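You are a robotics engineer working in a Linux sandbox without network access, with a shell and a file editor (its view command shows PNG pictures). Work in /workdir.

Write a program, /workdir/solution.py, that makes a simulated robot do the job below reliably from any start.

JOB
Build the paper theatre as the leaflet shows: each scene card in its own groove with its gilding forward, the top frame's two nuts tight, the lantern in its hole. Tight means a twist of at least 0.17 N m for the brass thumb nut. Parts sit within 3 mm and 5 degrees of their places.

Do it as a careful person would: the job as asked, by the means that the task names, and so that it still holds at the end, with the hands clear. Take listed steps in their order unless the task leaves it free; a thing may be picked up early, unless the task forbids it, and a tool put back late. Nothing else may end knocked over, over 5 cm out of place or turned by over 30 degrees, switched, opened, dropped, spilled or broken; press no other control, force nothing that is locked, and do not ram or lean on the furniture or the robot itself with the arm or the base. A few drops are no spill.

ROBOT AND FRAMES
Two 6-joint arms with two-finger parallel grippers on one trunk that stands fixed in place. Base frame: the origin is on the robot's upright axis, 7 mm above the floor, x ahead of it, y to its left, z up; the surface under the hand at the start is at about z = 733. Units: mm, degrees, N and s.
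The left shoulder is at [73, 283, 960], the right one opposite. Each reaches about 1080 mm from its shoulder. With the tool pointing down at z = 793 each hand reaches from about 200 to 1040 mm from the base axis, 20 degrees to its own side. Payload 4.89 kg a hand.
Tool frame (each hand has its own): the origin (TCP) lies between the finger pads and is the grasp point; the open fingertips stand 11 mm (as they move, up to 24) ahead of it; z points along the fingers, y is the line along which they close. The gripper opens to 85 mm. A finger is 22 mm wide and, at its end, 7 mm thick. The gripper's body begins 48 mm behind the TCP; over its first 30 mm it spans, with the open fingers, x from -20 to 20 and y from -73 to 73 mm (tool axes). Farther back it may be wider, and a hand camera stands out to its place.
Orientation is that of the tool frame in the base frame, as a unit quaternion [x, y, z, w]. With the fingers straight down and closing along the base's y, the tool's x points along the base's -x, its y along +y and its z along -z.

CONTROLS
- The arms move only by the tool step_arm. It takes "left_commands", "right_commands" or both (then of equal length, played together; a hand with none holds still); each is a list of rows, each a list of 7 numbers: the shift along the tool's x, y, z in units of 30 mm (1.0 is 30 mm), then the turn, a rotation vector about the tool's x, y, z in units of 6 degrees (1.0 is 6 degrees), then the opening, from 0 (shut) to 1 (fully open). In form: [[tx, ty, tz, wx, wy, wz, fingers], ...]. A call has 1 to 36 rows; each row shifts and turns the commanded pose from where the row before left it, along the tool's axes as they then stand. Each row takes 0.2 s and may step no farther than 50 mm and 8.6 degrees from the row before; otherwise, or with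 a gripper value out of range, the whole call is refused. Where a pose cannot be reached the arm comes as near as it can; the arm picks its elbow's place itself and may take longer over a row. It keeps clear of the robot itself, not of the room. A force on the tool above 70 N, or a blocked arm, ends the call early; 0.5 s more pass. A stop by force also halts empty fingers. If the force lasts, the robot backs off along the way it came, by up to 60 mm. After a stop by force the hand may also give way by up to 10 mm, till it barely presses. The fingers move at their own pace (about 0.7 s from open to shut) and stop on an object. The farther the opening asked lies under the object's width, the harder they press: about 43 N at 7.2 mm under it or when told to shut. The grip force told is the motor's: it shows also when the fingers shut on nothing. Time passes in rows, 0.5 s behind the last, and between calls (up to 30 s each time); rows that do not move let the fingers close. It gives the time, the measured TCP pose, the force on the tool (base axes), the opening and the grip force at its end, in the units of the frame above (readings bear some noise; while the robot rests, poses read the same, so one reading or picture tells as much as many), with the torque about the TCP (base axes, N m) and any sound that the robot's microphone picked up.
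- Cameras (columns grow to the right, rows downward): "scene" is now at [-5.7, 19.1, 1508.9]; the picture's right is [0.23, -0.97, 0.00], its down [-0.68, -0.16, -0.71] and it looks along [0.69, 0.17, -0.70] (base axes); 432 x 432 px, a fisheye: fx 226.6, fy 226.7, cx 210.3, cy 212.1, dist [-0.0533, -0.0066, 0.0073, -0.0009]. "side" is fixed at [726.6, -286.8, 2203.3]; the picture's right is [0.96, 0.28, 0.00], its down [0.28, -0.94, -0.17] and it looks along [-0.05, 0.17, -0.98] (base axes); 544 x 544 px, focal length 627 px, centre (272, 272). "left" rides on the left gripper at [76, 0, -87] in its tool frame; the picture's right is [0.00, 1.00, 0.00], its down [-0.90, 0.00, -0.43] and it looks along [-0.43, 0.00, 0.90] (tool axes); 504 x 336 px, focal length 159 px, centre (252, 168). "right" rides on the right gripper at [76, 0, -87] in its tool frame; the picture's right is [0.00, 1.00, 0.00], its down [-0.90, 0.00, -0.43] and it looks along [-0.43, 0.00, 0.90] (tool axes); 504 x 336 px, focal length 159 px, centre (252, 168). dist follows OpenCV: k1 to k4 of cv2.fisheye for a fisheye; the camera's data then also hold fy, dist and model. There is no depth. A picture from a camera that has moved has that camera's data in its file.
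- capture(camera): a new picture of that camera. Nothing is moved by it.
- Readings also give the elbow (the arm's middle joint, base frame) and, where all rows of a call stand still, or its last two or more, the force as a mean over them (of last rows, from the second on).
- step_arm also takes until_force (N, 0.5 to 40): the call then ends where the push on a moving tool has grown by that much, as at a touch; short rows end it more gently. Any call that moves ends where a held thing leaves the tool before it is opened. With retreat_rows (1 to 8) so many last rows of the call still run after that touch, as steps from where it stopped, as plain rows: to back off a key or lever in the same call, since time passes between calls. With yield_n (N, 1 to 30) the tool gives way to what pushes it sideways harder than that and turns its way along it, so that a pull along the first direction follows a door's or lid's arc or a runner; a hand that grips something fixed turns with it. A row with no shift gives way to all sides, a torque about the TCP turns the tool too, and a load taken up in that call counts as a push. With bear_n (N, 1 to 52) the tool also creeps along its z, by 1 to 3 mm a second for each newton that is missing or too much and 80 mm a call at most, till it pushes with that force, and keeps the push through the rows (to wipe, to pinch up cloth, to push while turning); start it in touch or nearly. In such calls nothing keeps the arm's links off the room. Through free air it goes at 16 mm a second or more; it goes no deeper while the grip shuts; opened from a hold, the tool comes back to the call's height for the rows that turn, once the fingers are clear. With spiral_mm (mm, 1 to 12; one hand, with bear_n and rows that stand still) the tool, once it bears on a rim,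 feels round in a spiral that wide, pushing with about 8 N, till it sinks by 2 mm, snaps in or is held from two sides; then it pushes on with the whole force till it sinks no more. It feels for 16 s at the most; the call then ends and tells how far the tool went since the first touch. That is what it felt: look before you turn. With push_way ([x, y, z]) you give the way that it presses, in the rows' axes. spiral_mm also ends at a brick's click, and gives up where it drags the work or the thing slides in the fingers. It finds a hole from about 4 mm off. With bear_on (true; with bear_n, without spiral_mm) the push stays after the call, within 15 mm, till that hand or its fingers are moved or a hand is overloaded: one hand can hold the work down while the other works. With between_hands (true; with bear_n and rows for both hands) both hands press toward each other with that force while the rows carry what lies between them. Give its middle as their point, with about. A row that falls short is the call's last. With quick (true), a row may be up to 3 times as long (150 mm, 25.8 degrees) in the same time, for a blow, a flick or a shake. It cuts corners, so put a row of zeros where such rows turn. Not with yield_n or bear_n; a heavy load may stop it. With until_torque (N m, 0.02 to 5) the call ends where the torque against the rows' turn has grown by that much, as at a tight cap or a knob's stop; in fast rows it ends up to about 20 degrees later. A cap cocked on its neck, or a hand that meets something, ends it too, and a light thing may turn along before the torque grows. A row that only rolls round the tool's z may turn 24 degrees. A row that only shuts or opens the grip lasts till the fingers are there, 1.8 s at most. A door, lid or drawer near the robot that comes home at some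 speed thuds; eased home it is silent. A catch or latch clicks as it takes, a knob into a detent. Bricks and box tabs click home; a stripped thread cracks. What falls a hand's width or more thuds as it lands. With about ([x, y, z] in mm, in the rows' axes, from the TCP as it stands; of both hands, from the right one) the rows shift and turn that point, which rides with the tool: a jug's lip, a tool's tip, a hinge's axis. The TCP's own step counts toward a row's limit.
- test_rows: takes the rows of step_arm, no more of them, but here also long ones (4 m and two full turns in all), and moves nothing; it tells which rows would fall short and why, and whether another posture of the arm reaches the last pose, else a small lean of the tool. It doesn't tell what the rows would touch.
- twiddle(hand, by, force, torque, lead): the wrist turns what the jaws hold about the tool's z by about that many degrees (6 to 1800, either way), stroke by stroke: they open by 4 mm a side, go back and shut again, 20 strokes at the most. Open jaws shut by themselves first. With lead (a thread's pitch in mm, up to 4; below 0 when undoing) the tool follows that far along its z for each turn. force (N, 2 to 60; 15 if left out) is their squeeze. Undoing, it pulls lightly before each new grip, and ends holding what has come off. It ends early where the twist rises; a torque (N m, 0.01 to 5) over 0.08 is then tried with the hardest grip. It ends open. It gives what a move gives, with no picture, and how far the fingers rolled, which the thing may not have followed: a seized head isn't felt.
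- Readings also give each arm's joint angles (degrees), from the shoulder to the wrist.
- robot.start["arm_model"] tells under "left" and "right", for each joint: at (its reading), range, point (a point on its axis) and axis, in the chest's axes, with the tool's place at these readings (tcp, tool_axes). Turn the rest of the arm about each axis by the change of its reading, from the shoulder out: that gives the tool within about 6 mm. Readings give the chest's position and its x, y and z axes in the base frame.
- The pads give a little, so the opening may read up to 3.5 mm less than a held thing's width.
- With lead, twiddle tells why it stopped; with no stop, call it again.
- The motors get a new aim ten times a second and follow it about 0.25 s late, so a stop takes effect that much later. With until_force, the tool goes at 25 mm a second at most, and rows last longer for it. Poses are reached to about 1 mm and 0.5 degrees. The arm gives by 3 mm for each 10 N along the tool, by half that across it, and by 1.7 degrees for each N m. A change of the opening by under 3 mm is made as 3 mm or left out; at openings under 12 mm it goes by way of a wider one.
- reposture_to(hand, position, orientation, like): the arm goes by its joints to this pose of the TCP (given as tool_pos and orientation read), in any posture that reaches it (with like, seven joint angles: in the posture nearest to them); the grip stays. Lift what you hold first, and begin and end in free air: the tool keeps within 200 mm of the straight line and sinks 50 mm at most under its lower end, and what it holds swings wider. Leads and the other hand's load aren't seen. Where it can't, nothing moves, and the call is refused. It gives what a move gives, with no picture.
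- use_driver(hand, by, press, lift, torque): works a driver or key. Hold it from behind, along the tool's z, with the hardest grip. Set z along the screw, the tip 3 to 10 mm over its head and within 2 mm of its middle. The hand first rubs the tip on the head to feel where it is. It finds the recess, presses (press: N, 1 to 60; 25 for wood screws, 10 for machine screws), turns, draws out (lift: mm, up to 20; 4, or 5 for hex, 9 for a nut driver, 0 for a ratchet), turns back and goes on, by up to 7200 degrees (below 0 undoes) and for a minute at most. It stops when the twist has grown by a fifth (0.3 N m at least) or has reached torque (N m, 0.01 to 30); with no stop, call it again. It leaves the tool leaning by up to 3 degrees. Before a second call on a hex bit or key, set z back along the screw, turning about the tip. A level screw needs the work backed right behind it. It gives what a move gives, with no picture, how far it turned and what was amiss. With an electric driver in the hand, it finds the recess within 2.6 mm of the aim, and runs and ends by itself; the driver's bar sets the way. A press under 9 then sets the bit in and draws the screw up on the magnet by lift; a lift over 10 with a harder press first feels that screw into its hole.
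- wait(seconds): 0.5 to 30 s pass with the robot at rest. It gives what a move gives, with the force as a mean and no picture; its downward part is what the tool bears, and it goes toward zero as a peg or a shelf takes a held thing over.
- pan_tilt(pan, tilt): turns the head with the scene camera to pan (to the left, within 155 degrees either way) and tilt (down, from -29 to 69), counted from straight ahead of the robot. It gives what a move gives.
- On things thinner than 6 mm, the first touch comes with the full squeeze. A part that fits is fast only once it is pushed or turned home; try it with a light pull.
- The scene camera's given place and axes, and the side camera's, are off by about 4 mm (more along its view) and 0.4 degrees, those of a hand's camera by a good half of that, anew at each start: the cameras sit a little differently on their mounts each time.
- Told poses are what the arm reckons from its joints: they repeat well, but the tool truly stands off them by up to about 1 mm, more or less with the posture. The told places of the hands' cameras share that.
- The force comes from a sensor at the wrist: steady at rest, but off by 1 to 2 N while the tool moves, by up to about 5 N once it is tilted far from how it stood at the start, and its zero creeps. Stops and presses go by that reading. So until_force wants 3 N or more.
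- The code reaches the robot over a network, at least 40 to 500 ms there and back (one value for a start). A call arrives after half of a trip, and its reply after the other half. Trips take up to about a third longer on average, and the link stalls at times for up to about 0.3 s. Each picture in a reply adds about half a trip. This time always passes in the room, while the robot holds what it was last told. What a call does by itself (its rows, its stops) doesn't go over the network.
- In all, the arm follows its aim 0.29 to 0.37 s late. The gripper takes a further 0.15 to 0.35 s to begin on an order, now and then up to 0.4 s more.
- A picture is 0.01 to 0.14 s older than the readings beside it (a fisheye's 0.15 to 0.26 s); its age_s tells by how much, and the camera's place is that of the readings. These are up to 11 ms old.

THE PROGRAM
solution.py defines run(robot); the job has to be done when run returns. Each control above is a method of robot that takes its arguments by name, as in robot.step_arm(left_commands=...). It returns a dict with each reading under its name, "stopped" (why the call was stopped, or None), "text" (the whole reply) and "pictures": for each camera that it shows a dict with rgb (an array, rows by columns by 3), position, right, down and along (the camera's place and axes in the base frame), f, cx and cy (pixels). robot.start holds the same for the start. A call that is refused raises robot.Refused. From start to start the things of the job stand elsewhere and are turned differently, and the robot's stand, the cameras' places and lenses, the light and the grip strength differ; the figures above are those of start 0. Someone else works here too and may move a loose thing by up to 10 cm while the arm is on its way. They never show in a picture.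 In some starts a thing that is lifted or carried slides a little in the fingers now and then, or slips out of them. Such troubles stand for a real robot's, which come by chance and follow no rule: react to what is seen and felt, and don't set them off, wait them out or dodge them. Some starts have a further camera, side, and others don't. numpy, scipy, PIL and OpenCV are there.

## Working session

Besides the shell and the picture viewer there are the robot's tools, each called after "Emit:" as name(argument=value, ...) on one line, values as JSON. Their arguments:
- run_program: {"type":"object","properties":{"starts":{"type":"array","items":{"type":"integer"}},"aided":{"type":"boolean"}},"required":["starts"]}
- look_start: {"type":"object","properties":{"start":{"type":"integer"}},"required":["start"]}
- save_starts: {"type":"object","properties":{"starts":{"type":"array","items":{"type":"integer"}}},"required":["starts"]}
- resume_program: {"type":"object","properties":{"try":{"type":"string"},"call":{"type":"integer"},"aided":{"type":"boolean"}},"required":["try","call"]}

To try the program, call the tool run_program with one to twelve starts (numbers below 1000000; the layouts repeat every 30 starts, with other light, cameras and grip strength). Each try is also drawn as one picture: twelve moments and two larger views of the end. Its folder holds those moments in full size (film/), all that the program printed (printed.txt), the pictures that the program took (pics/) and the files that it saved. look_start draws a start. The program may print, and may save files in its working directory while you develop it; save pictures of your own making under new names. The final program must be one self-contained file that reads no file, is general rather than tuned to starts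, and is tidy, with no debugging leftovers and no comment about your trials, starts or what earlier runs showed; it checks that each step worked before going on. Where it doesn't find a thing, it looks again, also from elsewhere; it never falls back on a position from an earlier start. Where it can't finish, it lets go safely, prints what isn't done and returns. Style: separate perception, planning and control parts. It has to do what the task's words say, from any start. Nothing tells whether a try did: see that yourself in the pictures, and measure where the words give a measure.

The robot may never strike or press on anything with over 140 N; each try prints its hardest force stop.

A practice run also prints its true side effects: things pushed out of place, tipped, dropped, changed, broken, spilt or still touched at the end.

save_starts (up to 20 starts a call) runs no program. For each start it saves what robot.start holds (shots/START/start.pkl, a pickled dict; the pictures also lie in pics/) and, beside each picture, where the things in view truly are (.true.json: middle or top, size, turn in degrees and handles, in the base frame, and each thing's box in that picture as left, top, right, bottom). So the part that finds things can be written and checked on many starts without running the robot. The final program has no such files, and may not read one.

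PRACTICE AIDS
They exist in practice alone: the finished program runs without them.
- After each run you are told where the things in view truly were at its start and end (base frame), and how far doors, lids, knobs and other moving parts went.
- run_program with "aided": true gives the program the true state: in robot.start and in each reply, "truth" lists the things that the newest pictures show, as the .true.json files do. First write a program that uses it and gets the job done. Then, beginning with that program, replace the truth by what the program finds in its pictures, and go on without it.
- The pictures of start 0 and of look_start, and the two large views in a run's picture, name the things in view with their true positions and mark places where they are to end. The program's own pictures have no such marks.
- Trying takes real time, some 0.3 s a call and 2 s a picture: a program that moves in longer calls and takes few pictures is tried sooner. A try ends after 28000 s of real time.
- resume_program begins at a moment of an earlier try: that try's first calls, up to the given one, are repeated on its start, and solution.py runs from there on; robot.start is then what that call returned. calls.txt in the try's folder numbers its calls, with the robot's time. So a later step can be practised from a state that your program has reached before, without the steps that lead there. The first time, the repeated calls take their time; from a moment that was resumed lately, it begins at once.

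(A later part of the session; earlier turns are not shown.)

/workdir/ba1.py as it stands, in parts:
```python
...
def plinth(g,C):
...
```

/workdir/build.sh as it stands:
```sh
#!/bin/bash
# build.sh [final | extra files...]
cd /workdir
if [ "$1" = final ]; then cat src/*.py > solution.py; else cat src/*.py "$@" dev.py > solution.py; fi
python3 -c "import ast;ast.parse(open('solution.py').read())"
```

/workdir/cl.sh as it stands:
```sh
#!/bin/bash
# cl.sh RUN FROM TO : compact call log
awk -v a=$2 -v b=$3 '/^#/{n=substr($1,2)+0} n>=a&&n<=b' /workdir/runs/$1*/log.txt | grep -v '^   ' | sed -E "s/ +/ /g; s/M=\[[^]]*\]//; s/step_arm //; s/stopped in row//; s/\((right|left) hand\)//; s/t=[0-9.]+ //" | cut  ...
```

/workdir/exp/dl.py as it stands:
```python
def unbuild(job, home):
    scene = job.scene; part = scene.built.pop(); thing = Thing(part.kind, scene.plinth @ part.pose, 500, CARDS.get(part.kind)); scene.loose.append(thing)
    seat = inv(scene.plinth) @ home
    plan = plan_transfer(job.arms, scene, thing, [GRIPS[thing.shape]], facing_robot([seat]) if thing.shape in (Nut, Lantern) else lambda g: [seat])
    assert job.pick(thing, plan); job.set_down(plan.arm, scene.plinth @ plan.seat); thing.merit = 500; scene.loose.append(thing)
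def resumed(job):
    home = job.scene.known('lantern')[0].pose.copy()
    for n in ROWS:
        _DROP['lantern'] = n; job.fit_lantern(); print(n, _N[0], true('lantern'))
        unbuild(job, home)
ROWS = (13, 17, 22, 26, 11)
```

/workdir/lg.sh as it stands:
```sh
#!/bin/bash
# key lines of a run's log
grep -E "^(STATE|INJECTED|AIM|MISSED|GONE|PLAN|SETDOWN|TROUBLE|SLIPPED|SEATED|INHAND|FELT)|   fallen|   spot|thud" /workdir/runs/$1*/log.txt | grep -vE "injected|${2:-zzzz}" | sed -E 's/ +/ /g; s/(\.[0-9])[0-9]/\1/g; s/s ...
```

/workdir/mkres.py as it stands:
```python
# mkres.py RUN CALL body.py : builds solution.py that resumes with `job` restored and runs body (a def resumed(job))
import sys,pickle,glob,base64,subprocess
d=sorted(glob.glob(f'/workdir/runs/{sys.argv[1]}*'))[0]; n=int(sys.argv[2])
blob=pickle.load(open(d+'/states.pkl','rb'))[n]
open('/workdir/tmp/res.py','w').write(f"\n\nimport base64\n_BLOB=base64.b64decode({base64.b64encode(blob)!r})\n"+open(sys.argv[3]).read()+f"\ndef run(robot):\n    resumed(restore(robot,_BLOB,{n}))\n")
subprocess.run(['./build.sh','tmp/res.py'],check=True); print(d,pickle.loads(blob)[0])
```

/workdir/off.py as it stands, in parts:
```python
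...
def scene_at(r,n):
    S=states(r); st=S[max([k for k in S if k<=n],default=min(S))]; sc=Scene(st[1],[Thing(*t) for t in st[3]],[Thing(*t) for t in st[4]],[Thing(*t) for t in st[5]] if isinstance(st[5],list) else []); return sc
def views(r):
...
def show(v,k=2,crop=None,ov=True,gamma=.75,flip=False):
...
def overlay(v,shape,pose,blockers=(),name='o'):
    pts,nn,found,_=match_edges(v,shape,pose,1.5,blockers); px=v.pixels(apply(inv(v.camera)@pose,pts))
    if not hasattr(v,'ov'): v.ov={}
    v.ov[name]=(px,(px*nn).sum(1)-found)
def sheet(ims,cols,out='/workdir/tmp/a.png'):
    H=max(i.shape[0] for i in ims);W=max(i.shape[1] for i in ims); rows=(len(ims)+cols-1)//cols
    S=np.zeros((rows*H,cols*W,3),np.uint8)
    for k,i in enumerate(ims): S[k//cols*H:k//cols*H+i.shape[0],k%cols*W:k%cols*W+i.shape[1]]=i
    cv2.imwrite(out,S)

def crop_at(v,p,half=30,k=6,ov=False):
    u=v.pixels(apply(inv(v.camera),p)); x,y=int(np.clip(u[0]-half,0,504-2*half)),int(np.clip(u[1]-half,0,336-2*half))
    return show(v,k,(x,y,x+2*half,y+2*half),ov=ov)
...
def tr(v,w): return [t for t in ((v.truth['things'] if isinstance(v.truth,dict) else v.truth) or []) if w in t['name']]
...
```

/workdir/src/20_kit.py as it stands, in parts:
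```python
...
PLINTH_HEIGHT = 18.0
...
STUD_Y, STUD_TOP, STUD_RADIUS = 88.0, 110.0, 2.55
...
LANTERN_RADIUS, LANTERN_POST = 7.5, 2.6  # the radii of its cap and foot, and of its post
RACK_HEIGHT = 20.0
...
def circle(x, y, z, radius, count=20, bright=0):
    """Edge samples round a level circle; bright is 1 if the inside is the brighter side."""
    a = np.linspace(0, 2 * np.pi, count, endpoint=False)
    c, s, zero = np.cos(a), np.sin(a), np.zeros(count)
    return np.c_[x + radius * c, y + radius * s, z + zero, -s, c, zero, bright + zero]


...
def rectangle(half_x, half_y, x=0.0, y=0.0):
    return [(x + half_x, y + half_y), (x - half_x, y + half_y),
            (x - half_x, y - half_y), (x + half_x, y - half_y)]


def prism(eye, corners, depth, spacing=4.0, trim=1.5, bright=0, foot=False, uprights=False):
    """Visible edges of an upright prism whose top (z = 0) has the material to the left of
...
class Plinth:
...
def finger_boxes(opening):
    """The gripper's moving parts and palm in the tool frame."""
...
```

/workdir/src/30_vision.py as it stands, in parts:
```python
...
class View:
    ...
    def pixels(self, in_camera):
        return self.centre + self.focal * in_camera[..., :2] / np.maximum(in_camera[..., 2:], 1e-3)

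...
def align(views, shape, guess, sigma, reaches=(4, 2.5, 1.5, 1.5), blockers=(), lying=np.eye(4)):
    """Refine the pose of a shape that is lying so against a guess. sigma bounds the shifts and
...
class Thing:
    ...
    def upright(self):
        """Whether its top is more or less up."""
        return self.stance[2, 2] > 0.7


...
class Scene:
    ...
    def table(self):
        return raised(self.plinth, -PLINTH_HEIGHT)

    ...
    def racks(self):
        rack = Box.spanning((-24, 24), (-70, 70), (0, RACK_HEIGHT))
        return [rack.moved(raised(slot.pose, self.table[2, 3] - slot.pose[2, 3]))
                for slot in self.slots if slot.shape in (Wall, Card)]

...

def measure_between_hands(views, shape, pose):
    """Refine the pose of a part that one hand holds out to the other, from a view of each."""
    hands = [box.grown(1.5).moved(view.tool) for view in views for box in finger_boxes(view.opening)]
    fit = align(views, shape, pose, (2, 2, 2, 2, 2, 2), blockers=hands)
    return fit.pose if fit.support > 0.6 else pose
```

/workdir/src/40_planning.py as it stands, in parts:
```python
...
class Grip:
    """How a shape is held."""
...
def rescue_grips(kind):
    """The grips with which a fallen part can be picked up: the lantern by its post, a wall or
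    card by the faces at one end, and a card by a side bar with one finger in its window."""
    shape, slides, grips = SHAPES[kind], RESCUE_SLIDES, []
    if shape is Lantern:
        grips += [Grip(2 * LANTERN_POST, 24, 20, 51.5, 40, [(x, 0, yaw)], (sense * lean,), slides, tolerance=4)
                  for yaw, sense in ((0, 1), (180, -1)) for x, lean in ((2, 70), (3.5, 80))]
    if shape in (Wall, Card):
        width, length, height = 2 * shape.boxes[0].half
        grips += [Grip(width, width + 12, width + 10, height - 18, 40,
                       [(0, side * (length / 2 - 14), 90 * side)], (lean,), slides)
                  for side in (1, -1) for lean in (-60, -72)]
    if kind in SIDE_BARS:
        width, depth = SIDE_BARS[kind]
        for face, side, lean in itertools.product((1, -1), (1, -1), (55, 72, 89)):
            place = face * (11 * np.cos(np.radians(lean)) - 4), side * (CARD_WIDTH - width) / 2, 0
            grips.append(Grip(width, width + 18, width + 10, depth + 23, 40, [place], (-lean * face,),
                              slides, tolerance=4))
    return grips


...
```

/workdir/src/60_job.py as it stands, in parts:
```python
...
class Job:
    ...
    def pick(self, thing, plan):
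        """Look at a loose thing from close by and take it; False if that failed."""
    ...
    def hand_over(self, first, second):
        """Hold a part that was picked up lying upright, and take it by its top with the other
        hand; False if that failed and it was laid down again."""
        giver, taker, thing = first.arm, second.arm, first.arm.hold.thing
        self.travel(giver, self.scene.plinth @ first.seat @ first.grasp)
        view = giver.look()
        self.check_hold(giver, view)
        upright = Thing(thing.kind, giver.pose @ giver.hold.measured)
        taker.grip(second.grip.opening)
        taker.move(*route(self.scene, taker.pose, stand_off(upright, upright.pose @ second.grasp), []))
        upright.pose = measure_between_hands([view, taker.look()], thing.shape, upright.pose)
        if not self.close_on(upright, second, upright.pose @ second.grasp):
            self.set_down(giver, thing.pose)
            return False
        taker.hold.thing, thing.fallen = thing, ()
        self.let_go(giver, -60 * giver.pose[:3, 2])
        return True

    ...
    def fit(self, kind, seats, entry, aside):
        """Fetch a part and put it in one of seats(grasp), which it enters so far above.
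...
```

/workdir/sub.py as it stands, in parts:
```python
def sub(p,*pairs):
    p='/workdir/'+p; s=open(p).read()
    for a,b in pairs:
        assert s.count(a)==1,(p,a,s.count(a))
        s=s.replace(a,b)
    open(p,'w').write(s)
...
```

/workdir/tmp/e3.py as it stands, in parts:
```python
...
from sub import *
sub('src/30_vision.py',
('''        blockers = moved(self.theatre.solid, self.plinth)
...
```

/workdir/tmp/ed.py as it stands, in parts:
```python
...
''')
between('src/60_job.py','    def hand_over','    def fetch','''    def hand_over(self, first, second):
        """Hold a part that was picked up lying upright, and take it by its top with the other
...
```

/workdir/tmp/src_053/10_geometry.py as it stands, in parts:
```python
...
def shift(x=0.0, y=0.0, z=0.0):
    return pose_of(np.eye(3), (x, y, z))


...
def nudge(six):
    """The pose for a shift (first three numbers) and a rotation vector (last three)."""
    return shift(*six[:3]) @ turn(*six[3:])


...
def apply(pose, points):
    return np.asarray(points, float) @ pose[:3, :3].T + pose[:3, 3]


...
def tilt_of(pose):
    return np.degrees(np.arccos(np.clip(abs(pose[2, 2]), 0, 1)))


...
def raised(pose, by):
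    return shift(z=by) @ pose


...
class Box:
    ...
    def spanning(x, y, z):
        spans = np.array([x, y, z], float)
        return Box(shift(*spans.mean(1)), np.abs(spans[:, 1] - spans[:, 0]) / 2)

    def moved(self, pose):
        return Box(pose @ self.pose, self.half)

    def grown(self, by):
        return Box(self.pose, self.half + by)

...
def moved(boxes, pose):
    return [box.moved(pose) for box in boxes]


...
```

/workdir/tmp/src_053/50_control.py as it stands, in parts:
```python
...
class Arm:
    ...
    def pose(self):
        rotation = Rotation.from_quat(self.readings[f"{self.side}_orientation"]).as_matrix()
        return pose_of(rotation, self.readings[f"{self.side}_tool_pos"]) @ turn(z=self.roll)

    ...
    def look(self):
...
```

View /workdir/tmp/a.png

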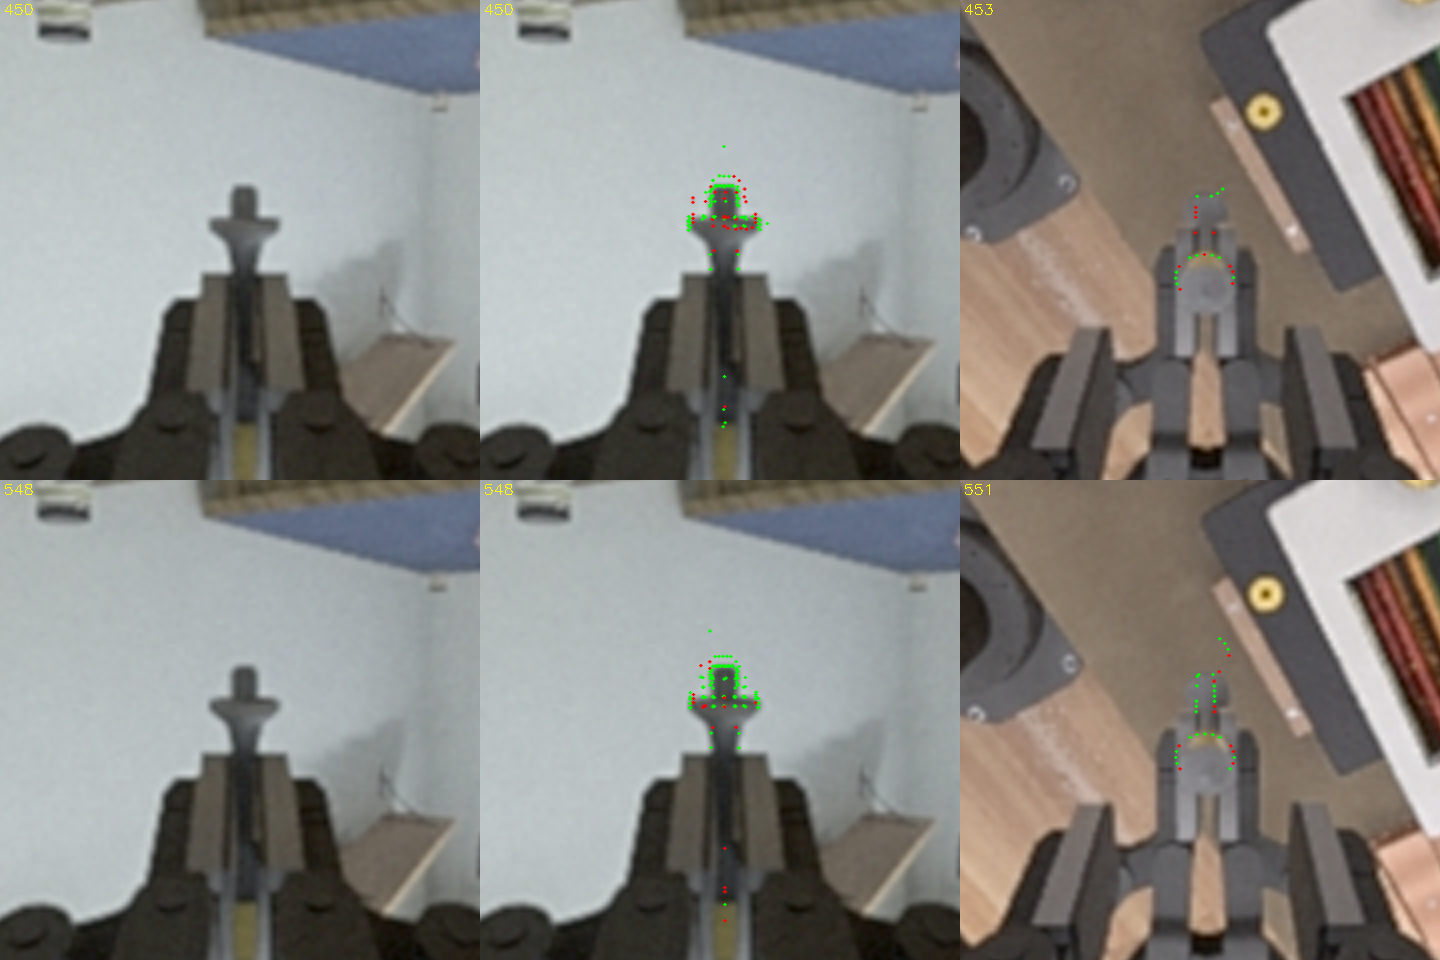

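```bash
cd /workdir && cat > tmp/e.py <<'E'
from sub import *
sub('src/60_job.py',
("""        upright.pose = measure_between_hands([view, taker.look()], thing.shape, upright.pose)
""","""        guesses = [giver.pose @ giver.hold.picked, upright.pose]
        upright.pose = measure_between_hands([view, taker.look()], thing.shape, guesses)
"""))
sub('src/30_vision.py',("def measure_between_hands(views, shape, pose):","def measure_between_hands(views, shape, guesses):"),
('"""Refine the pose of a part that one hand','"""The pose of a part that one hand'),
("""    fit = align(views, shape, pose, (2, 2, 2, 2, 2, 2), blockers=hands)
    return fit.pose if fit.support > 0.6 else pose
""","""    fits = [align(views, shape, guess, (2, 2, 2, 2, 2, 2), blockers=hands) for guess in guesses]
    return max(fits, key=lambda fit: fit.merit).pose
"""))
E
PYTHONPATH=. python3 tmp/e.py; cat > tmp/l3.py <<'E'
from off import *
V=views('061'); rng=np.random.default_rng(0); ims=[]
for n in (450,548):
    a,b=V[n],V[n+3]; t=tr(a,'lantern')[0]; c=np.array(t['centre']); print(t['centre'],t['tilt'])
    hands = [box.grown(1.5).moved(view.tool) for view in (a,b) for box in finger_boxes(view.opening)]
    for k in range(8):
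        g=shift(*c)@nudge(rng.normal(size=6)*(1,1,1,1.5,1.5,0)*(k>0))@shift(z=33.5)
        f=align([a,b],Lantern,g,(2,)*6,blockers=hands)
        print(apply(g,(0,0,-33.5))-c,round(tilt_of(g),1),'->',apply(f.pose,(0,0,-33.5))-c,round(tilt_of(f.pose),1),f.pose[:3,3]-c,round(f.support,2),f.count)
    for v in (a,b): v.ov={}; overlay(v,Lantern,f.pose,hands); ims.append(crop_at(v,c,60,4,True))
sheet(ims,2)
E
./py tmp/l3.py
```

```text
[489.0, -1.0, 982.0] 0
[0. 0. 0.] 0.0 -> [-0.16 -1.16  0.34] 1.2 [ 0.34 -0.65 33.83] 0.65 37
[ 1.3   0.95 -0.7 ] 2.1 -> [-0.13 -0.89  0.24] 2.3 [ 0.5   0.31 33.71] 0.62 36
[-2.33 -0.22 -1.25] 1.4 -> [-0.69 -1.24  0.33] 1.2 [-0.74 -0.53 33.83] 0.63 36
[ 0.41  1.04 -0.13] 2.3 -> [ 0.15 -0.47  0.5 ] 0.7 [ 0.34 -0.82 33.99] 0.62 35
[ 0.9   0.09 -0.74] 1.5 -> [-0.21 -1.22  0.3 ] 1.6 [ 0.31 -0.47 33.79] 0.68 38
[-1.01 -0.21 -0.16] 0.9 -> [-0.13 -1.08  0.37] 1.0 [ 0.32 -0.71 33.86] 0.61 35
[-0.65 -0.13  0.78] 2.9 -> [-0.31 -0.47  0.59] 0.9 [-0.69 -0.82 34.09] 0.65 37
[1.35 0.78 0.26] 2.2 -> [-0.03 -1.09  0.3 ] 2.0 [ 0.79 -0.21 33.78] 0.61 34
[490.0, 0.0, 983.0] 1
[0. 0. 0.] 0.0 -> [ 0.31 -1.04  0.02] 0.8 [ 0.63 -0.72 33.51] 0.75 44
[-1.29  0.4   0.43] 2.1 -> [ 0.11 -0.87  0.09] 0.3 [ 0.04 -0.68 33.59] 0.66 39
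[-0.44 -1.17  1.74] 0.9 -> [ 0.28 -1.16 -0.  ] 1.0 [ 0.67 -0.73 33.49] 0.76 45
[1.58 1.32 0.63] 3.3 -> [ 0.57  0.16 -0.26] 3.5 [ 1.23  2.11 33.18] 0.64 38
[ 1.   -0.62  1.82] 2.2 -> [ 0.12 -1.12 -0.01] 1.1 [ 0.33 -0.51 33.48] 0.71 42
[0.05 2.   0.19] 1.1 -> [ 0.47  0.2  -0.16] 2.8 [ 0.9   1.8  33.29] 0.58 34
[-1.28  0.63  0.58] 2.2 -> [ 0.18 -0.83  0.1 ] 0.2 [ 0.17 -0.7  33.59] 0.63 36
[-0.29  1.57 -0.43] 1.2 -> [ 0.5   0.16 -0.21] 3.0 [ 1.04  1.86 33.24] 0.59 35
```

```bash
cd /workdir && python3 - <<'E'
s=open('exp/dl.py').read()
s=s.replace("    assert job.pick(thing, plan); job","    keep, Scene.confirm = Scene.confirm, lambda *a: True\n    assert job.pick(thing, plan); Scene.confirm = keep; job").replace("ROWS = (13, 17, 22, 26, 11)","ROWS = (13, 11, 20, 22, 26)")
open('exp/dl.py','w').write(s)
E
python3 mkres.py 033_start36 421 exp/dl.py
```

```text
/workdir/runs/033_start36 ('fit_lantern',)
```

Emit:
resume_program(try="033_start36", call=421, aided=true)

```text
start 36: the program ran to its end; ended at 2408 s after 437 calls; force stops 0; side effects: none; picture: runs/062_start36/film.png
truly, at the start (base frame, mm): grooved wall middle [607.0, 175.0, 801.0], turned -175.0 degrees; grooved wall middle [608.0, -297.0, 801.0], turned -175.0 degrees; sky scene card middle [559.0, -301.0, 796.0], turned -85.0 degrees; hill scene card middle [519.0, 167.0, 796.0], turned -85.0 degrees; town scene card middle [440.0, 160.0, 796.0], turned -85.0 degrees; forest scene card middle [520.0, -305.0, 796.0], turned -85.0 degrees; fence scene card middle [558.0, 170.0, 796.0], turned -85.0 degrees; curtain scene card middle [482.0, -308.0, 796.0], turned -85.0 degrees; arch scene card middle [478.0, 163.0, 796.0], turned -85.0 degrees; top frame middle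 [722.0, -293.0, 752.0], turned -76.0 degrees; toy street lantern middle [561.0, -422.0, 787.0], turned -85.0 degrees; brass thumb nut middle [625.0, 350.0, 755.0], turned -24.0 degrees; brass thumb nut middle [756.0, -9.0, 755.0], turned -42.0 degrees; theatre plinth middle [590.0, -63.0, 812.0], turned -85.0 degrees; leaflet middle [923.0, -11.0, 881.0], turned -78.0 degrees; fibre paste jar lid middle [953.0, 491.0, 810.0], turned -81.0 degrees
truly, at the end (base frame, mm): grooved wall middle [601.0, 8.0, 806.0], turned -86.0 degrees; grooved wall middle [611.0, -130.0, 806.0], turned 94.0 degrees; sky scene card middle [654.0, -59.0, 809.0], turned -86.0 degrees; hill scene card middle [638.0, -59.0, 809.0], turned -86.0 degrees; town scene card middle [622.0, -60.0, 809.0], turned -86.0 degrees; forest scene card middle [606.0, -62.0, 809.0], turned -86.0 degrees; fence scene card middle [590.0, -62.0, 809.0], turned -86.0 degrees; curtain scene card middle [574.0, -64.0, 809.0], turned -86.0 degrees; arch scene card middle [558.0, -66.0, 809.0], turned -86.0 degrees; top frame middle [606.0, -62.0, 858.0], turned 94.0 degrees; toy street lantern middle [478.0, -100.0, 755.0], turned -167.0 degrees; brass thumb nut middle [599.0, 27.0, 870.0], turned -32.0 degrees; brass thumb nut middle [612.0, -149.0, 870.0], turned 10.0 degrees; theatre plinth middle [590.0, -62.0, 812.0], turned -86.0 degrees; leaflet middle [923.0, -11.0, 881.0], turned -78.0 degrees
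13 474 [([515.0, -27.0, 792.0], -10.0, 0)]
11 554 [([515.0, -27.0, 792.0], 144.0, 0)]
20 654 [([515.0, -27.0, 792.0], -10.0, 0)]
FAILED Trouble('the part could not be put in')
```

```bash
cd /workdir && ./lg.sh 062 '^PLAN' | head -70
```

```text
STATE 421 ('fit_lantern',)
AIM lantern [-0.4 0.0 -0.6] 0 0 toy street lantern
INJECTED lantern 5
 spot Lantern [434, 436, 438]
 fallen Lantern [434, 436, 438] [ 499.3 -295.1 773.8] tilt 89 80; [ 499.3 -295.0 774.4] tilt 88 60;
AIM lantern fallen [-0.7 -0.3 0.0] 88 90 toy street lantern
INHAND Lantern 448 [ 0.0 -1.2 -0.0] TRUE lantern off [-0.2 0.0 -0.1] tilt 2 est [-0.2 -0.0 -0.0]
AIM lantern [-0.0 -0.5 -0.3] 2 2 toy street lantern
INHAND Lantern 459 [ 0.3 -0.6 -0. ] TRUE lantern off [0.6 0.5 0.4] tilt 1 est [-0.2 -0.1 0.2]
INHAND Lantern 461 [ 0.1 -1.4 -0. ] TRUE lantern off [ 0.6 0.4 -0.4] tilt 0 est [-0.6 -0.0 0.1]
SEATED lantern [-0.1 -0.1 0.4 -0.0 -0.0 0. ]
AIM lantern [ 1.0 -0.6 0.1] 0 0 toy street lantern
SETDOWN
INHAND Lantern 488 [-0.0 -1.3 -0. ] TRUE lantern off [ 0.8 0.3 -0.4] tilt 1 est [-0.6 0.0 -0.1]
STATE 499 ('fit_lantern',)
AIM lantern [ 0. -0.5 -0.6] 1 0 toy street lantern
INJECTED lantern 3
 spot Lantern [511, 513, 515]
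 fallen Lantern [511, 513, 515] [ 518.7 -389.4 765.1] tilt 67 81; [ 518.6 -389.4 765.4] tilt 67 75; [ 518.6 -389.4 765.4] tilt 67 75;
AIM lantern fallen [-0.0 0.4 -0.4] 68 67 toy street lantern
INHAND Lantern 524 [ 0.1 -1.0 -0.0] TRUE lantern off [ 0.0 0.4 -0.0] tilt 1 est [-1.7 -0.0 3.5]
AIM lantern [ 0.0 -1.6 -0.0] 0 1 toy street lantern
INHAND Lantern 539 [ 0.0 0.1 -0. ] TRUE lantern off [1.7 0.4 0.4] tilt 1 est [0.1 0.0 0.0]
INHAND Lantern 541 [-0.0 -0.1 -0. ] TRUE lantern off [ 0.9 1.1 -0.1 ] tilt 0 est [-0.0 0.0 0.1 ]
SEATED lantern [ 0.1 -0.3 0.2 -0.1 -0.0 0. ]
AIM lantern [ 0.3 -0.5 -0.1] 0 0 toy street lantern
SETDOWN
INHAND Lantern 565 [-0.7 -1.4 0. ] TRUE lantern off [ 0.0 0.0 -0.9] tilt 1 est [-0.6 0.3 -0.6]
STATE 576 ('fit_lantern',)
AIM lantern [ 0.3 -0.2 -0.6] 0 0 toy street lantern
INJECTED lantern 12
 spot Lantern [588, 590, 592]
 fallen Lantern [588, 590, 592] [ 495.7 -199.5 755.4 ] tilt 90 128; [ 495.5 -199.5 756.1] tilt 90 128; [ 495.7 -199.5 755.4] tilt 90 127;
AIM lantern fallen [-0.5 0.4 0.1] 90 90 toy street lantern
SETDOWN
INHAND Lantern 601 [ 0.1 0.7 -0.1 ] TRUE lantern off [-1.4 0.4 0.1] tilt 90 est [-1.0 0.0 -0.2]
 spot Lantern [615, 617, 619]
 fallen Lantern [615, 617, 619] [456.8 -75.8 757.0] tilt 83 97; [456.8 -75.6 755.9] tilt 85 94; [456.8 -75.8 757.0] tilt 83 93;
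AIM lantern fallen [-0.4 -0.7 0.2] 93 90 toy street lantern
INHAND Lantern 628 [ 0.0 -2.5 -0.0] TRUE lantern off [-0.2 0.4 0.1] tilt 3 est [-1.7 0.0 3.6]
AIM lantern [-0.5 -0.6 0.0] 1 3 toy street lantern
INHAND Lantern 639 [-0.0 0.7 -0. ] TRUE lantern off [1.5 0.5 0.2] tilt 2 est [ 0.4 0.0 -0.0]
INHAND Lantern 641 [-0.2 0.6 -0. ] TRUE lantern off [ 1.4 0.1 -0.1] tilt 1 est [ 0.3 0.1 -0.0]
SEATED lantern [ 0.2 0.0 0.1 -0.0 -0.0 0. ]
AIM lantern [ 0.5 -0.7 0.2] 0 0 toy street lantern
SETDOWN
INHAND Lantern 664 [-0.9 -1.5 -0. ] TRUE lantern off [0.0 0.4 0.3] tilt 0 est [-0.7 0.5 0.3]
STATE 675 ('fit_lantern',)
AIM lantern [ 0.4 -0.1 -0.5] 0 0 toy street lantern
INJECTED lantern 14
 spot Lantern [688, 690, 692]
 fallen Lantern [688, 690, 692] [476.9 -99.1 757.0] tilt 87 96; [477. -99.1 756.9] tilt 87 96; [476.9 -99.1 757.0] tilt 87 94;
AIM lantern fallen [-0.7 0.3 0.1] 88 90 toy street lantern
MISSED lantern
 spot Lantern [705, 707, 709]
 fallen Lantern [705, 707, 709] [477.4 -99.0 755.3] tilt 89 121; [477.5 -99.0 755.2] tilt 89 119; [477.0 -99.0 756.6 ] tilt 88 115;
AIM lantern fallen [-0.2 0.2 -0.2 ] 88 90 toy street lantern
MISSED lantern
 spot Lantern [722, 724, 726]
 fallen Lantern [722, 724, 726] [477.6 -99. 754.7 ] tilt 89 130; [477.6 -99. 754.7] tilt 89 129; [477.6 -98.9 754.6] tilt 89 127;
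AIM lantern fallen [-0.7 0.8 0.6] 90 90 toy street lantern
MISSED lantern
 spot Lantern [741, 743, 745]
 fallen Lantern [741, 743, 745] [477.5 -99.0 755.1] tilt 89 147; [477.6 -99.0 754.8] tilt 89 145; [477.6 -99.0 754.8] tilt 89 145;
AIM lantern fallen [-0.2 0.7 1.3] 90 90 toy street lantern
MISSED lantern
 spot Lantern [756, 758, 760]
 fallen Lantern [756, 758, 760] [477.9 -98.9 754.7] tilt 89 113; [477.8 -98.8 755.0] tilt 88 112; [477.9 -98.8 754.9] tilt 88 112;
AIM lantern fallen [-0.4 0.7 -0.0] 90 90 toy street lantern
MISSED lantern
```

```bash
cd /workdir && ./cl.sh 062 692 738 | grep -vE "NONE|w=85|PLAN lantern \[" | head -60; cat > tmp/l2.py <<'E'
from off import *
V=views('062')
ims=[]
for n in V:
    if 688<=n<=750:
        v=V[n]; t=tr(v,'lantern')
        if t: ims.append(crop_at(v,t[0]['centre'],60,3,False))
sheet(ims[:12],4)
E
./py tmp/l2.py
```

```text
#693 right n=5 p=[ 561.6 -141.4 915.6] w=24.6 F=[-0.4 -0.2 -0.5]  G=0.0 
#694 right n=20 p=[474.6 -86.8 821.7] w=24.6 F=[-0.1 0. -0.4]  G=0.0 
TAKE
AIM lantern fallen [-0.7 0.35 0.12] 88 90 toy street lantern
#696 right n=2 p=[475.3 -87.2 811.8] w=24.6 F=[-1.2 0.1 0.4]  G=0.1 
#697 right n=4 p=[474.1 -87.2 813.1] w=24.6 F=[-0.7 0. -0.3]  G=0.1 
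#698 right n=4 p=[475.2 -88.3 811.9] w=24.6 F=[-0.5 0.4 -0.2]  G=0.0 
#699 right n=4 p=[475. -87.7 812.1] w=24.6 F=[-0.4 -0.8 0. ]  G=0.1 
#700 right n=4 p=[474.5 -87.5 812.7] w=24.6 F=[-0.6 0.5 -1.2]  G=0.1 
#701 right n=16 {'until_force': 5} p=[476.8 -97.6 781. ] w=24.6 F=[ 0. -0.5 0.5]  G=0.0  16 : TOUCH 
#702 right n=4 p=[475.1 -88.5 832.5] w=24.6 F=[-0.5 0. 0.1]  G=0.2 
MISSED lantern
#703 right n=5 p=[473.8 -88.6 832.7] w=84.2 F=[-3.5 -1.1 0.5]  G=0.0 
#704 right n=19 p=[ 458.7 -101.1 955.8] w=84.6 F=[ 0.6 -0.3 0.2]  G=0.1 
#706 right n=4 p=[493.4 -53.1 925.6] w=84.6 F=[ 0.1 -1.1 0.1]  G=0.0 
#708 right n=6 p=[ 556.5 -138.1 915.5] w=84.6 F=[ 0. -0.7 -0.2]  G=0.1 
PLAN lantern-FALLEN [-119.39 7.32 -9.96 -74.12 65.14 75.14] right grasp [-21.09 0. -32.76] pick 102.08 put 60.35 lean 70.0 -8.07
PLAN lantern-FALLEN [-119.39 7.32 -9.96 -74.12 65.14 75.14] right grasp [-20.7 0. -36.4] pick 102.08 put 60.35 lean 80.0 -7.14
PLAN lantern-FALLEN [-119.39 7.32 -9.96 -74.12 65.14 75.14] right grasp [-21.09 0. -32.76] pick -77.92 put -119.65 lean 70.0 -6.35
PLAN lantern-FALLEN [-119.39 7.32 -9.96 -74.12 65.14 75.14] right grasp [-20.7 0. -36.4] pick -77.92 put -119.65 lean 80.0 -7.87
PLAN lantern-FALLEN [-119.39 7.32 -9.96 -74.12 65.14 75.14] left grasp [-21.09 0. -32.76] pick 102.08 put -69.65 lean 70.0 -6.07
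PLAN lantern-FALLEN [-119.39 7.32 -9.96 -74.12 65.14 75.14] left grasp [-20.7 0. -36.4] pick 102.08 put -69.65 lean 80.0 -7.16
PLAN lantern-FALLEN [-119.39 7.32 -9.96 -74.12 65.14 75.14] left grasp [-21.09 0. -32.76] pick -77.92 put 110.35 lean 70.0 -6.35
PLAN lantern-FALLEN [-119.39 7.32 -9.96 -74.12 65.14 75.14] left grasp [-20.7 0. -36.4] pick -77.92 put 110.35 lean 80.0 -7.89
#710 left n=5 p=[ 427.8 519.7 1065.8] w=24.6 F=[1.3 0.2 0.8]  G=0.1 
#711 right n=14 p=[ 430. -519.6 1067.4] w=84.6 F=[-0.4 -0.9 0.3]  G=0.1 
#712 left n=22 p=[474.3 -84.4 819.3] w=24.6 F=[0.8 0.6 0.2]  G=0.2 
TAKE
AIM lantern fallen [-0.27 0.23 -0.2 ] 88 90 toy street lantern
#714 left n=2 p=[474.7 -87.4 812.5] w=24.6 F=[0.8 0. 0.2]  G=0.0 
#715 left n=4 p=[474.9 -88.5 811.3] w=24.6 F=[0.4 0.4 0.3]  G=0.0 
#716 left n=4 p=[475. -88.5 812.3] w=24.6 F=[1.3 0.2 0.1]  G=0.1 
#717 left n=16 {'until_force': 5} p=[477.8 -97.9 781.5] w=24.6 F=[ 0.9 -0.4 0.5]  G=0.8  16 : TOUCH 
#718 left n=4 p=[475. -88.4 832.2] w=24.6 F=[ 1. 0.3 -0.2]  G=0.0 
MISSED lantern
#719 right n=5 p=[ 430.2 -519.7 1067.3] w=84.6 F=[-0.4 -1.3 0.3]  G=0.2 
#720 left n=22 p=[ 428.7 519.6 1066.5] w=24.6 F=[ 1.7 -0.1 0.9]  G=0.1 
#721 right n=14 p=[ 457. -101.4 954.4] w=84.6 F=[ 0.2 -1.3 0. ]  G=0.0 
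#723 right n=4 p=[495.1 -53. 925.9] w=84.6 F=[ 0. -1.6 0.8]  G=0.0 
#725 right n=6 p=[ 555.2 -139.3 915.5] w=84.6 F=[ 0.4 -0.9 0.3]  G=0.1 
PLAN lantern-FALLEN [-118.98 7.4 -10.34 -73.45 65.11 75.07] right grasp [-21.09 0. -32.76] pick 101.64 put 60.35 lean 70.0 -8.12
PLAN lantern-FALLEN [-118.98 7.4 -10.34 -73.45 65.11 75.07] right grasp [-21.09 0. -32.76] pick -78.36 put -119.65 lean 70.0 -6.4
PLAN lantern-FALLEN [-118.98 7.4 -10.34 -73.45 65.11 75.07] left grasp [-21.09 0. -32.76] pick 101.64 put -69.65 lean 70.0 -8.12
PLAN lantern-FALLEN [-118.98 7.4 -10.34 -73.45 65.11 75.07] left grasp [-21.09 0. -32.76] pick -78.36 put 110.35 lean 70.0 -6.4
#727 right n=5 p=[ 555.5 -139.2 915.4] w=23.8 F=[ 0.1 -1.3 -0.2]  G=0.0 
#728 right n=18 p=[474.6 -84.1 819. ] w=23.8 F=[-0.2 0.2 0.1]  G=0.1 
TAKE
AIM lantern fallen [-0.76 0.85 0.66] 90 90 toy street lantern
#730 right n=2 p=[475.4 -86.1 812.2] w=23.8 F=[-0.6 -0.1 -0.4]  G=0.0 
#731 right n=4 p=[474.4 -84.9 812.4] w=23.8 F=[ 0. -0.5 -0.5]  G=0.1 
#732 right n=4 p=[474.4 -85.9 812.7] w=23.8 F=[ 0.1 0.3 -0.7]  G=0.1 
#733 right n=4 p=[474.4 -85.9 812.4] w=23.8 F=[-0.1 0.3 -0.2]  G=0.1 
#734 right n=4 p=[474.4 -85.8 812.6] w=23.8 F=[-0.1 0. -0.1]  G=0.1 
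#735 right n=4 p=[474.8 -85.8 812. ] w=23.8 F=[-0.4 0.3 -0.7]  G=0.1 
#736 right n=4 p=[474.5 -85.8 813. ] w=23.8 F=[ 0. -0.3 -0.4]  G=0.1 
#737 right n=16 {'until_force': 5} p=[476.1 -97.3 781. ] w=23.8 F=[-1.1 0.4 -0.1]  G=0.1  16 : TOUCH 
#738 right n=4 p=[475.1 -85.7 832.4] w=23.8 F=[-0.8 -0.1 -1.1]  G=0.1 
MISSED lantern
```

View /workdir/tmp/a.png

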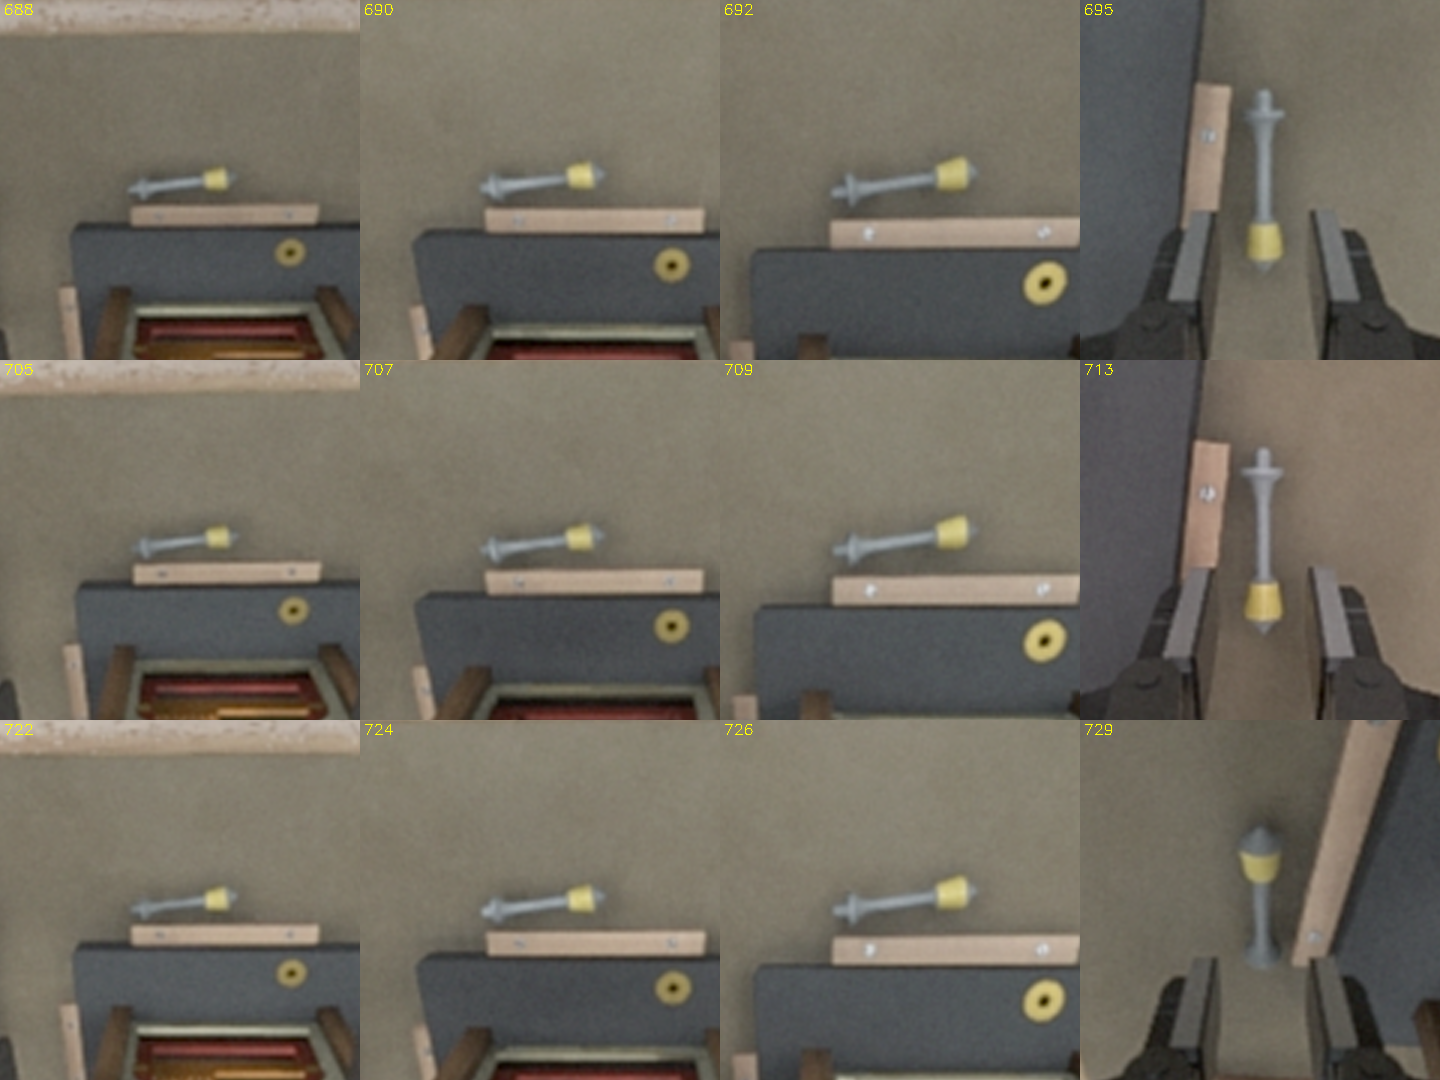

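```bash
cd /workdir && sed -n '1,40p;86,104p' src/20_kit.py; cat tmp/l1.py
```

```text
# ======================================================================================
# The kit and the hand. Each part's origin is the middle of its top. The plinth's x axis
# points to the back of the stage, its y axis to the left.
# ======================================================================================

PLINTH_HEIGHT = 18.0
STAGE_X = 16.0  # the middle of the walls, the studs and the middle groove
STUD_Y, STUD_TOP, STUD_RADIUS = 88.0, 110.0, 2.55
LANTERN_HOLE = (-71.1, 42.1)
WALL_Y, WALL_HEIGHT, WALL_TOP = 69.2, 96.0, 88.0
GROOVE_PITCH, GROOVE_WIDTH = 16.0, 4.4
GROOVES = GROOVE_PITCH * np.arange(3, -4, -1)  # from the back to the front
CARD_WIDTH, CARD_HEIGHT, CARD_THICKNESS = 134.0, 86.0, 3.0
FRAME_THICKNESS, FRAME_BAR = 9.0, 17.0
FRAME_TOP = WALL_TOP + FRAME_THICKNESS
NUT_HEIGHT, NUT_HEAD, NUT_RADIUS = 14.0, 9.0, 12.2
THREAD_PITCH, THREAD_TURNS = 1.0, 6.0  # from where a nut rests on its stud down to the frame
TIGHT = 0.18  # N m; the twist that a nut has to show, a little above the 0.17 that is asked for
TIGHTEST = 0.28  # N m; a tight nut is turned on up to this twist, or till the fingers slip
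LANTERN_HEIGHT, LANTERN_PEG = 67.0, 7.0
LANTERN_RADIUS, LANTERN_POST = 7.5, 2.6  # the radii of its cap and foot, and of its post
RACK_HEIGHT = 20.0
RACK_FLOOR = 5.0  # walls, cards and the lantern stand this far above the table

# The leaflet's order, from the back groove to the front one. Each card's colour is given
# as the logarithm of its red, green and blue against those of the plinth.
CARDS = {"sky": (0.14, 0.3, 0.64), "hill": (0.57, 0.37, 0.68), "town": (0.1, 0.64, 0.62),
         "forest": (0.28, 0.55, 0.09), "fence": (0.97, 0.58, 0.09), "curtain": (0.84, 0.09, 0.02),
         "arch": (1.14, 1.09, 0.93)}
# The width of the bars beside a card's window, and how far under its top they stand free.
SIDE_BARS = {"hill": (11, 19), "town": (11, 19), "forest": (11, 19), "fence": (11, 19),
             "curtain": (19, 52), "arch": (11, 48)}
GLASS, PEWTER = (1.08, 0.95, 0.43), (0.65, 0.66, 0.62)  # the lantern's colours


def line(a, b, spacing=4.0, trim=1.5, bright=0):
    """Edge samples from a to b: point, direction, and the brighter side as seen from above
    (1 left, -1 right, 0 either)."""
    a, b = np.asarray(a, float), np.asarray(b, float)
    length, way = norm(b - a), unit(b - a)
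        if uprights and (facing[i] > 0) != (facing[i - 1] > 0):
            edges.append(line(a, a + down, 2 * spacing, 4))
    return np.vstack(edges)


class Plinth:
    boxes = [Box.spanning((-86, 86), (-100, 100), (-PLINTH_HEIGHT, 0))] + [
        Box.spanning((STAGE_X - 2, STAGE_X + 2), (y - 2, y + 2), (0, STUD_TOP))
        for y in (STUD_Y, -STUD_Y)]

    @staticmethod
    def edges(eye):
        edges = [prism(eye, rectangle(86, 100), PLINTH_HEIGHT, 6, 8, bright=-1),
                 circle(*LANTERN_HOLE, 0, 9.5, bright=1)]
        for side in (1, -1):
            slot = rectangle(62.7, 7.6, STAGE_X, side * WALL_Y)
            edges += [line((*a, 0), (*b, 0), 6, 4, bright=-1)
                      for a, b in zip(slot, slot[1:] + slot[:1])]
            edges.append(flanks(eye, (8, STUD_RADIUS), (106, STUD_RADIUS), 5, STAGE_X, side * STUD_Y))
from off import *
import sys
from multiprocessing import Pool
seats=facing_robot([shift(*LANTERN_HOLE, LANTERN_HEIGHT - LANTERN_PEG)])
def one(a):
    r,x,y,z,yaw,tilt=a; sc=scene_at(r,9999); arms=arms_of(r); th=sc.known('lantern')[0]; th.fallen=(1,)
    th.pose=sc.plinth@shift(x,y,z)@turn(z=yaw)@turn(y=tilt)@shift(z=33)
    p=plan_hand_over(arms,sc,th,seats)
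    import time; t0=time.time(); q=None if p else plan_shifting(arms,sc,th)
    if q: return f'S({q.arm.side[0]} w{q.grip.width:.0f} d{q.grip.depth:.0f} t{tilt_of(th.pose@q.grasp):.0f} h{heading(th.pose@q.grasp):.0f} {q.merit:.1f} {time.time()-t0:.0f}s)'
    return '   -  ' if not p else f'{p[0].arm.side[0]}{p[0].grip.leans[0]:4.0f} '
if __name__=='__main__':
  P=Pool(2)
  for r in ('033_start36',):
    for (x,y,z,tilt,yaws) in [(-105,-154,-2,112,(60,100,130)),(-105,-154,-2,70,(-60,-100,-130)),(-50,-154,-2,112,(60,100,130)),(-50,-154,-2,70,(-60,-100,-130)),(-60,-135,-10,90,(0,30,150,180)),(-120,-50,-10,90,(90,-90,45,135)),(-71,-20,7,90,(90,-90)),(-71,-70,7,90,(90,-90)),(-110,-330,-10,90,(0,180)),(-100,-318,-2,112,(-90,)),(-100,-318,-2,70,(90,))]:
        print(r,x,y,z,tilt,yaws,*P.map(one,[(r,x,y,z,w,tilt) for w in yaws]))
```

```bash
cd /workdir && cat > tmp/l4.py <<'E'
from off import *
ims=[]
for r,ns in (('053_start60',None),('062',(692,695,729))):
  V=views(r); sc=scene_at(r,0)
  for n in ns or list(V)[1:2]+[k for k in V if V[k].side=='left'][:1]:
    v=V[n]; im=show(v,2,ov=False)
    for b in [Box.spanning((s*86,s*98),(-50,50),(-18,-6)) for s in(1,-1)]+[Box.spanning((-50,50),(s*100,s*112),(-18,-6)) for s in (1,-1)]:
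        c=np.array(list(itertools.product((1,-1),repeat=3)))*np.abs(b.half); c=c[c[:,2]>0]
        for u in v.pixels(apply(inv(v.camera)@sc.plinth@b.pose,c)): cv2.circle(im,tuple(int(x) for x in (u+.5)*2),2,(0,0,255),-1)
    u=v.pixels(apply(inv(v.camera)@sc.plinth,(-40 if ns is None else -90,0,0)))*2; x,y=int(np.clip(u[0]-230,0,548)),int(np.clip(u[1]-200,0,272)); ims.append(im[y:y+400,x:x+460])
sheet(ims,3)
E
./py tmp/l4.py; grep -n "racks" src/*.py
```

```text
src/30_vision.py:466:    slots: list = field(default_factory=list)  # parts as they first stood in their racks
src/30_vision.py:478:    def racks(self):
src/30_vision.py:563:        """Remember where walls, cards and the lantern stand in their racks."""
src/40_planning.py:158:    obstacles, best = scene.boxes(but=[thing]) + scene.racks, None
src/40_planning.py:161:        supports = [*moved(scene.theatre.boxes, scene.plinth), *scene.racks, slab(-50, -2).moved(scene.table)]
src/40_planning.py:301:        stops, free = detour(scene, *ends, load, scene.boxes() + scene.racks)
```

View /workdir/tmp/a.png

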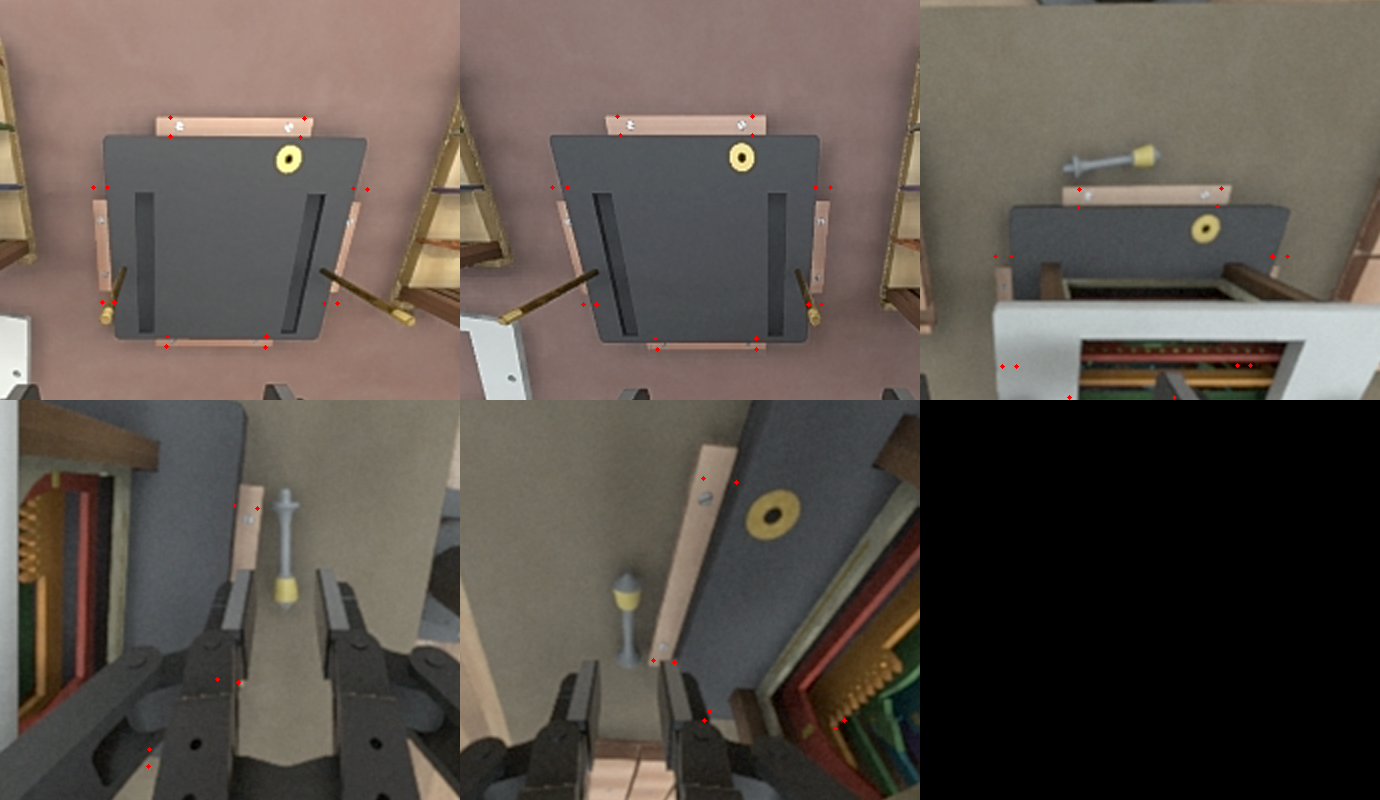

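```bash
cd /workdir && cat > tmp/e.py <<'E'
from sub import *
sub('src/20_kit.py',("""        for y in (STUD_Y, -STUD_Y)]

    @staticmethod
    def edges(eye):
        edges = [prism(eye, rectangle(86, 100)""","""        for y in (STUD_Y, -STUD_Y)]
    battens = [Box.spanning((-x, x), (-y, y), (-PLINTH_HEIGHT, -7)) for x, y in ((100, 60), (40, 114))]

    @staticmethod
    def edges(eye):
        edges = [prism(eye, rectangle(86, 100)"""))
sub('src/30_vision.py',("""    def racks(self):
        rack = Box.spanning((-24, 24), (-70, 70), (0, RACK_HEIGHT))
        return [rack.moved(raised(slot.pose, self.table[2, 3] - slot.pose[2, 3]))
                for slot in self.slots if slot.shape in (Wall, Card)]
""","""    def fixtures(self):
        \"\"\"The boxes of the racks, and of the battens that hold the plinth.\"\"\"
        rack = Box.spanning((-24, 24), (-70, 70), (0, RACK_HEIGHT))
        return [rack.moved(raised(slot.pose, self.table[2, 3] - slot.pose[2, 3]))
                for slot in self.slots if slot.shape in (Wall, Card)] + moved(Plinth.battens, self.plinth)
"""))
s=open('src/40_planning.py').read().replace('scene.racks','scene.fixtures').replace("Grip(2 * LANTERN_POST, 24, 20, 51.5","Grip(2 * LANTERN_POST, 16, 20, 51.5")
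open('src/40_planning.py','w').write(s)
E
PYTHONPATH=. python3 tmp/e.py; sed -i 's/^ROWS = .*/ROWS = (22, 24, 26, 28, 21)/' exp/dl.py; python3 mkres.py 033_start36 421 exp/dl.py
```

```text
/workdir/runs/033_start36 ('fit_lantern',)
```

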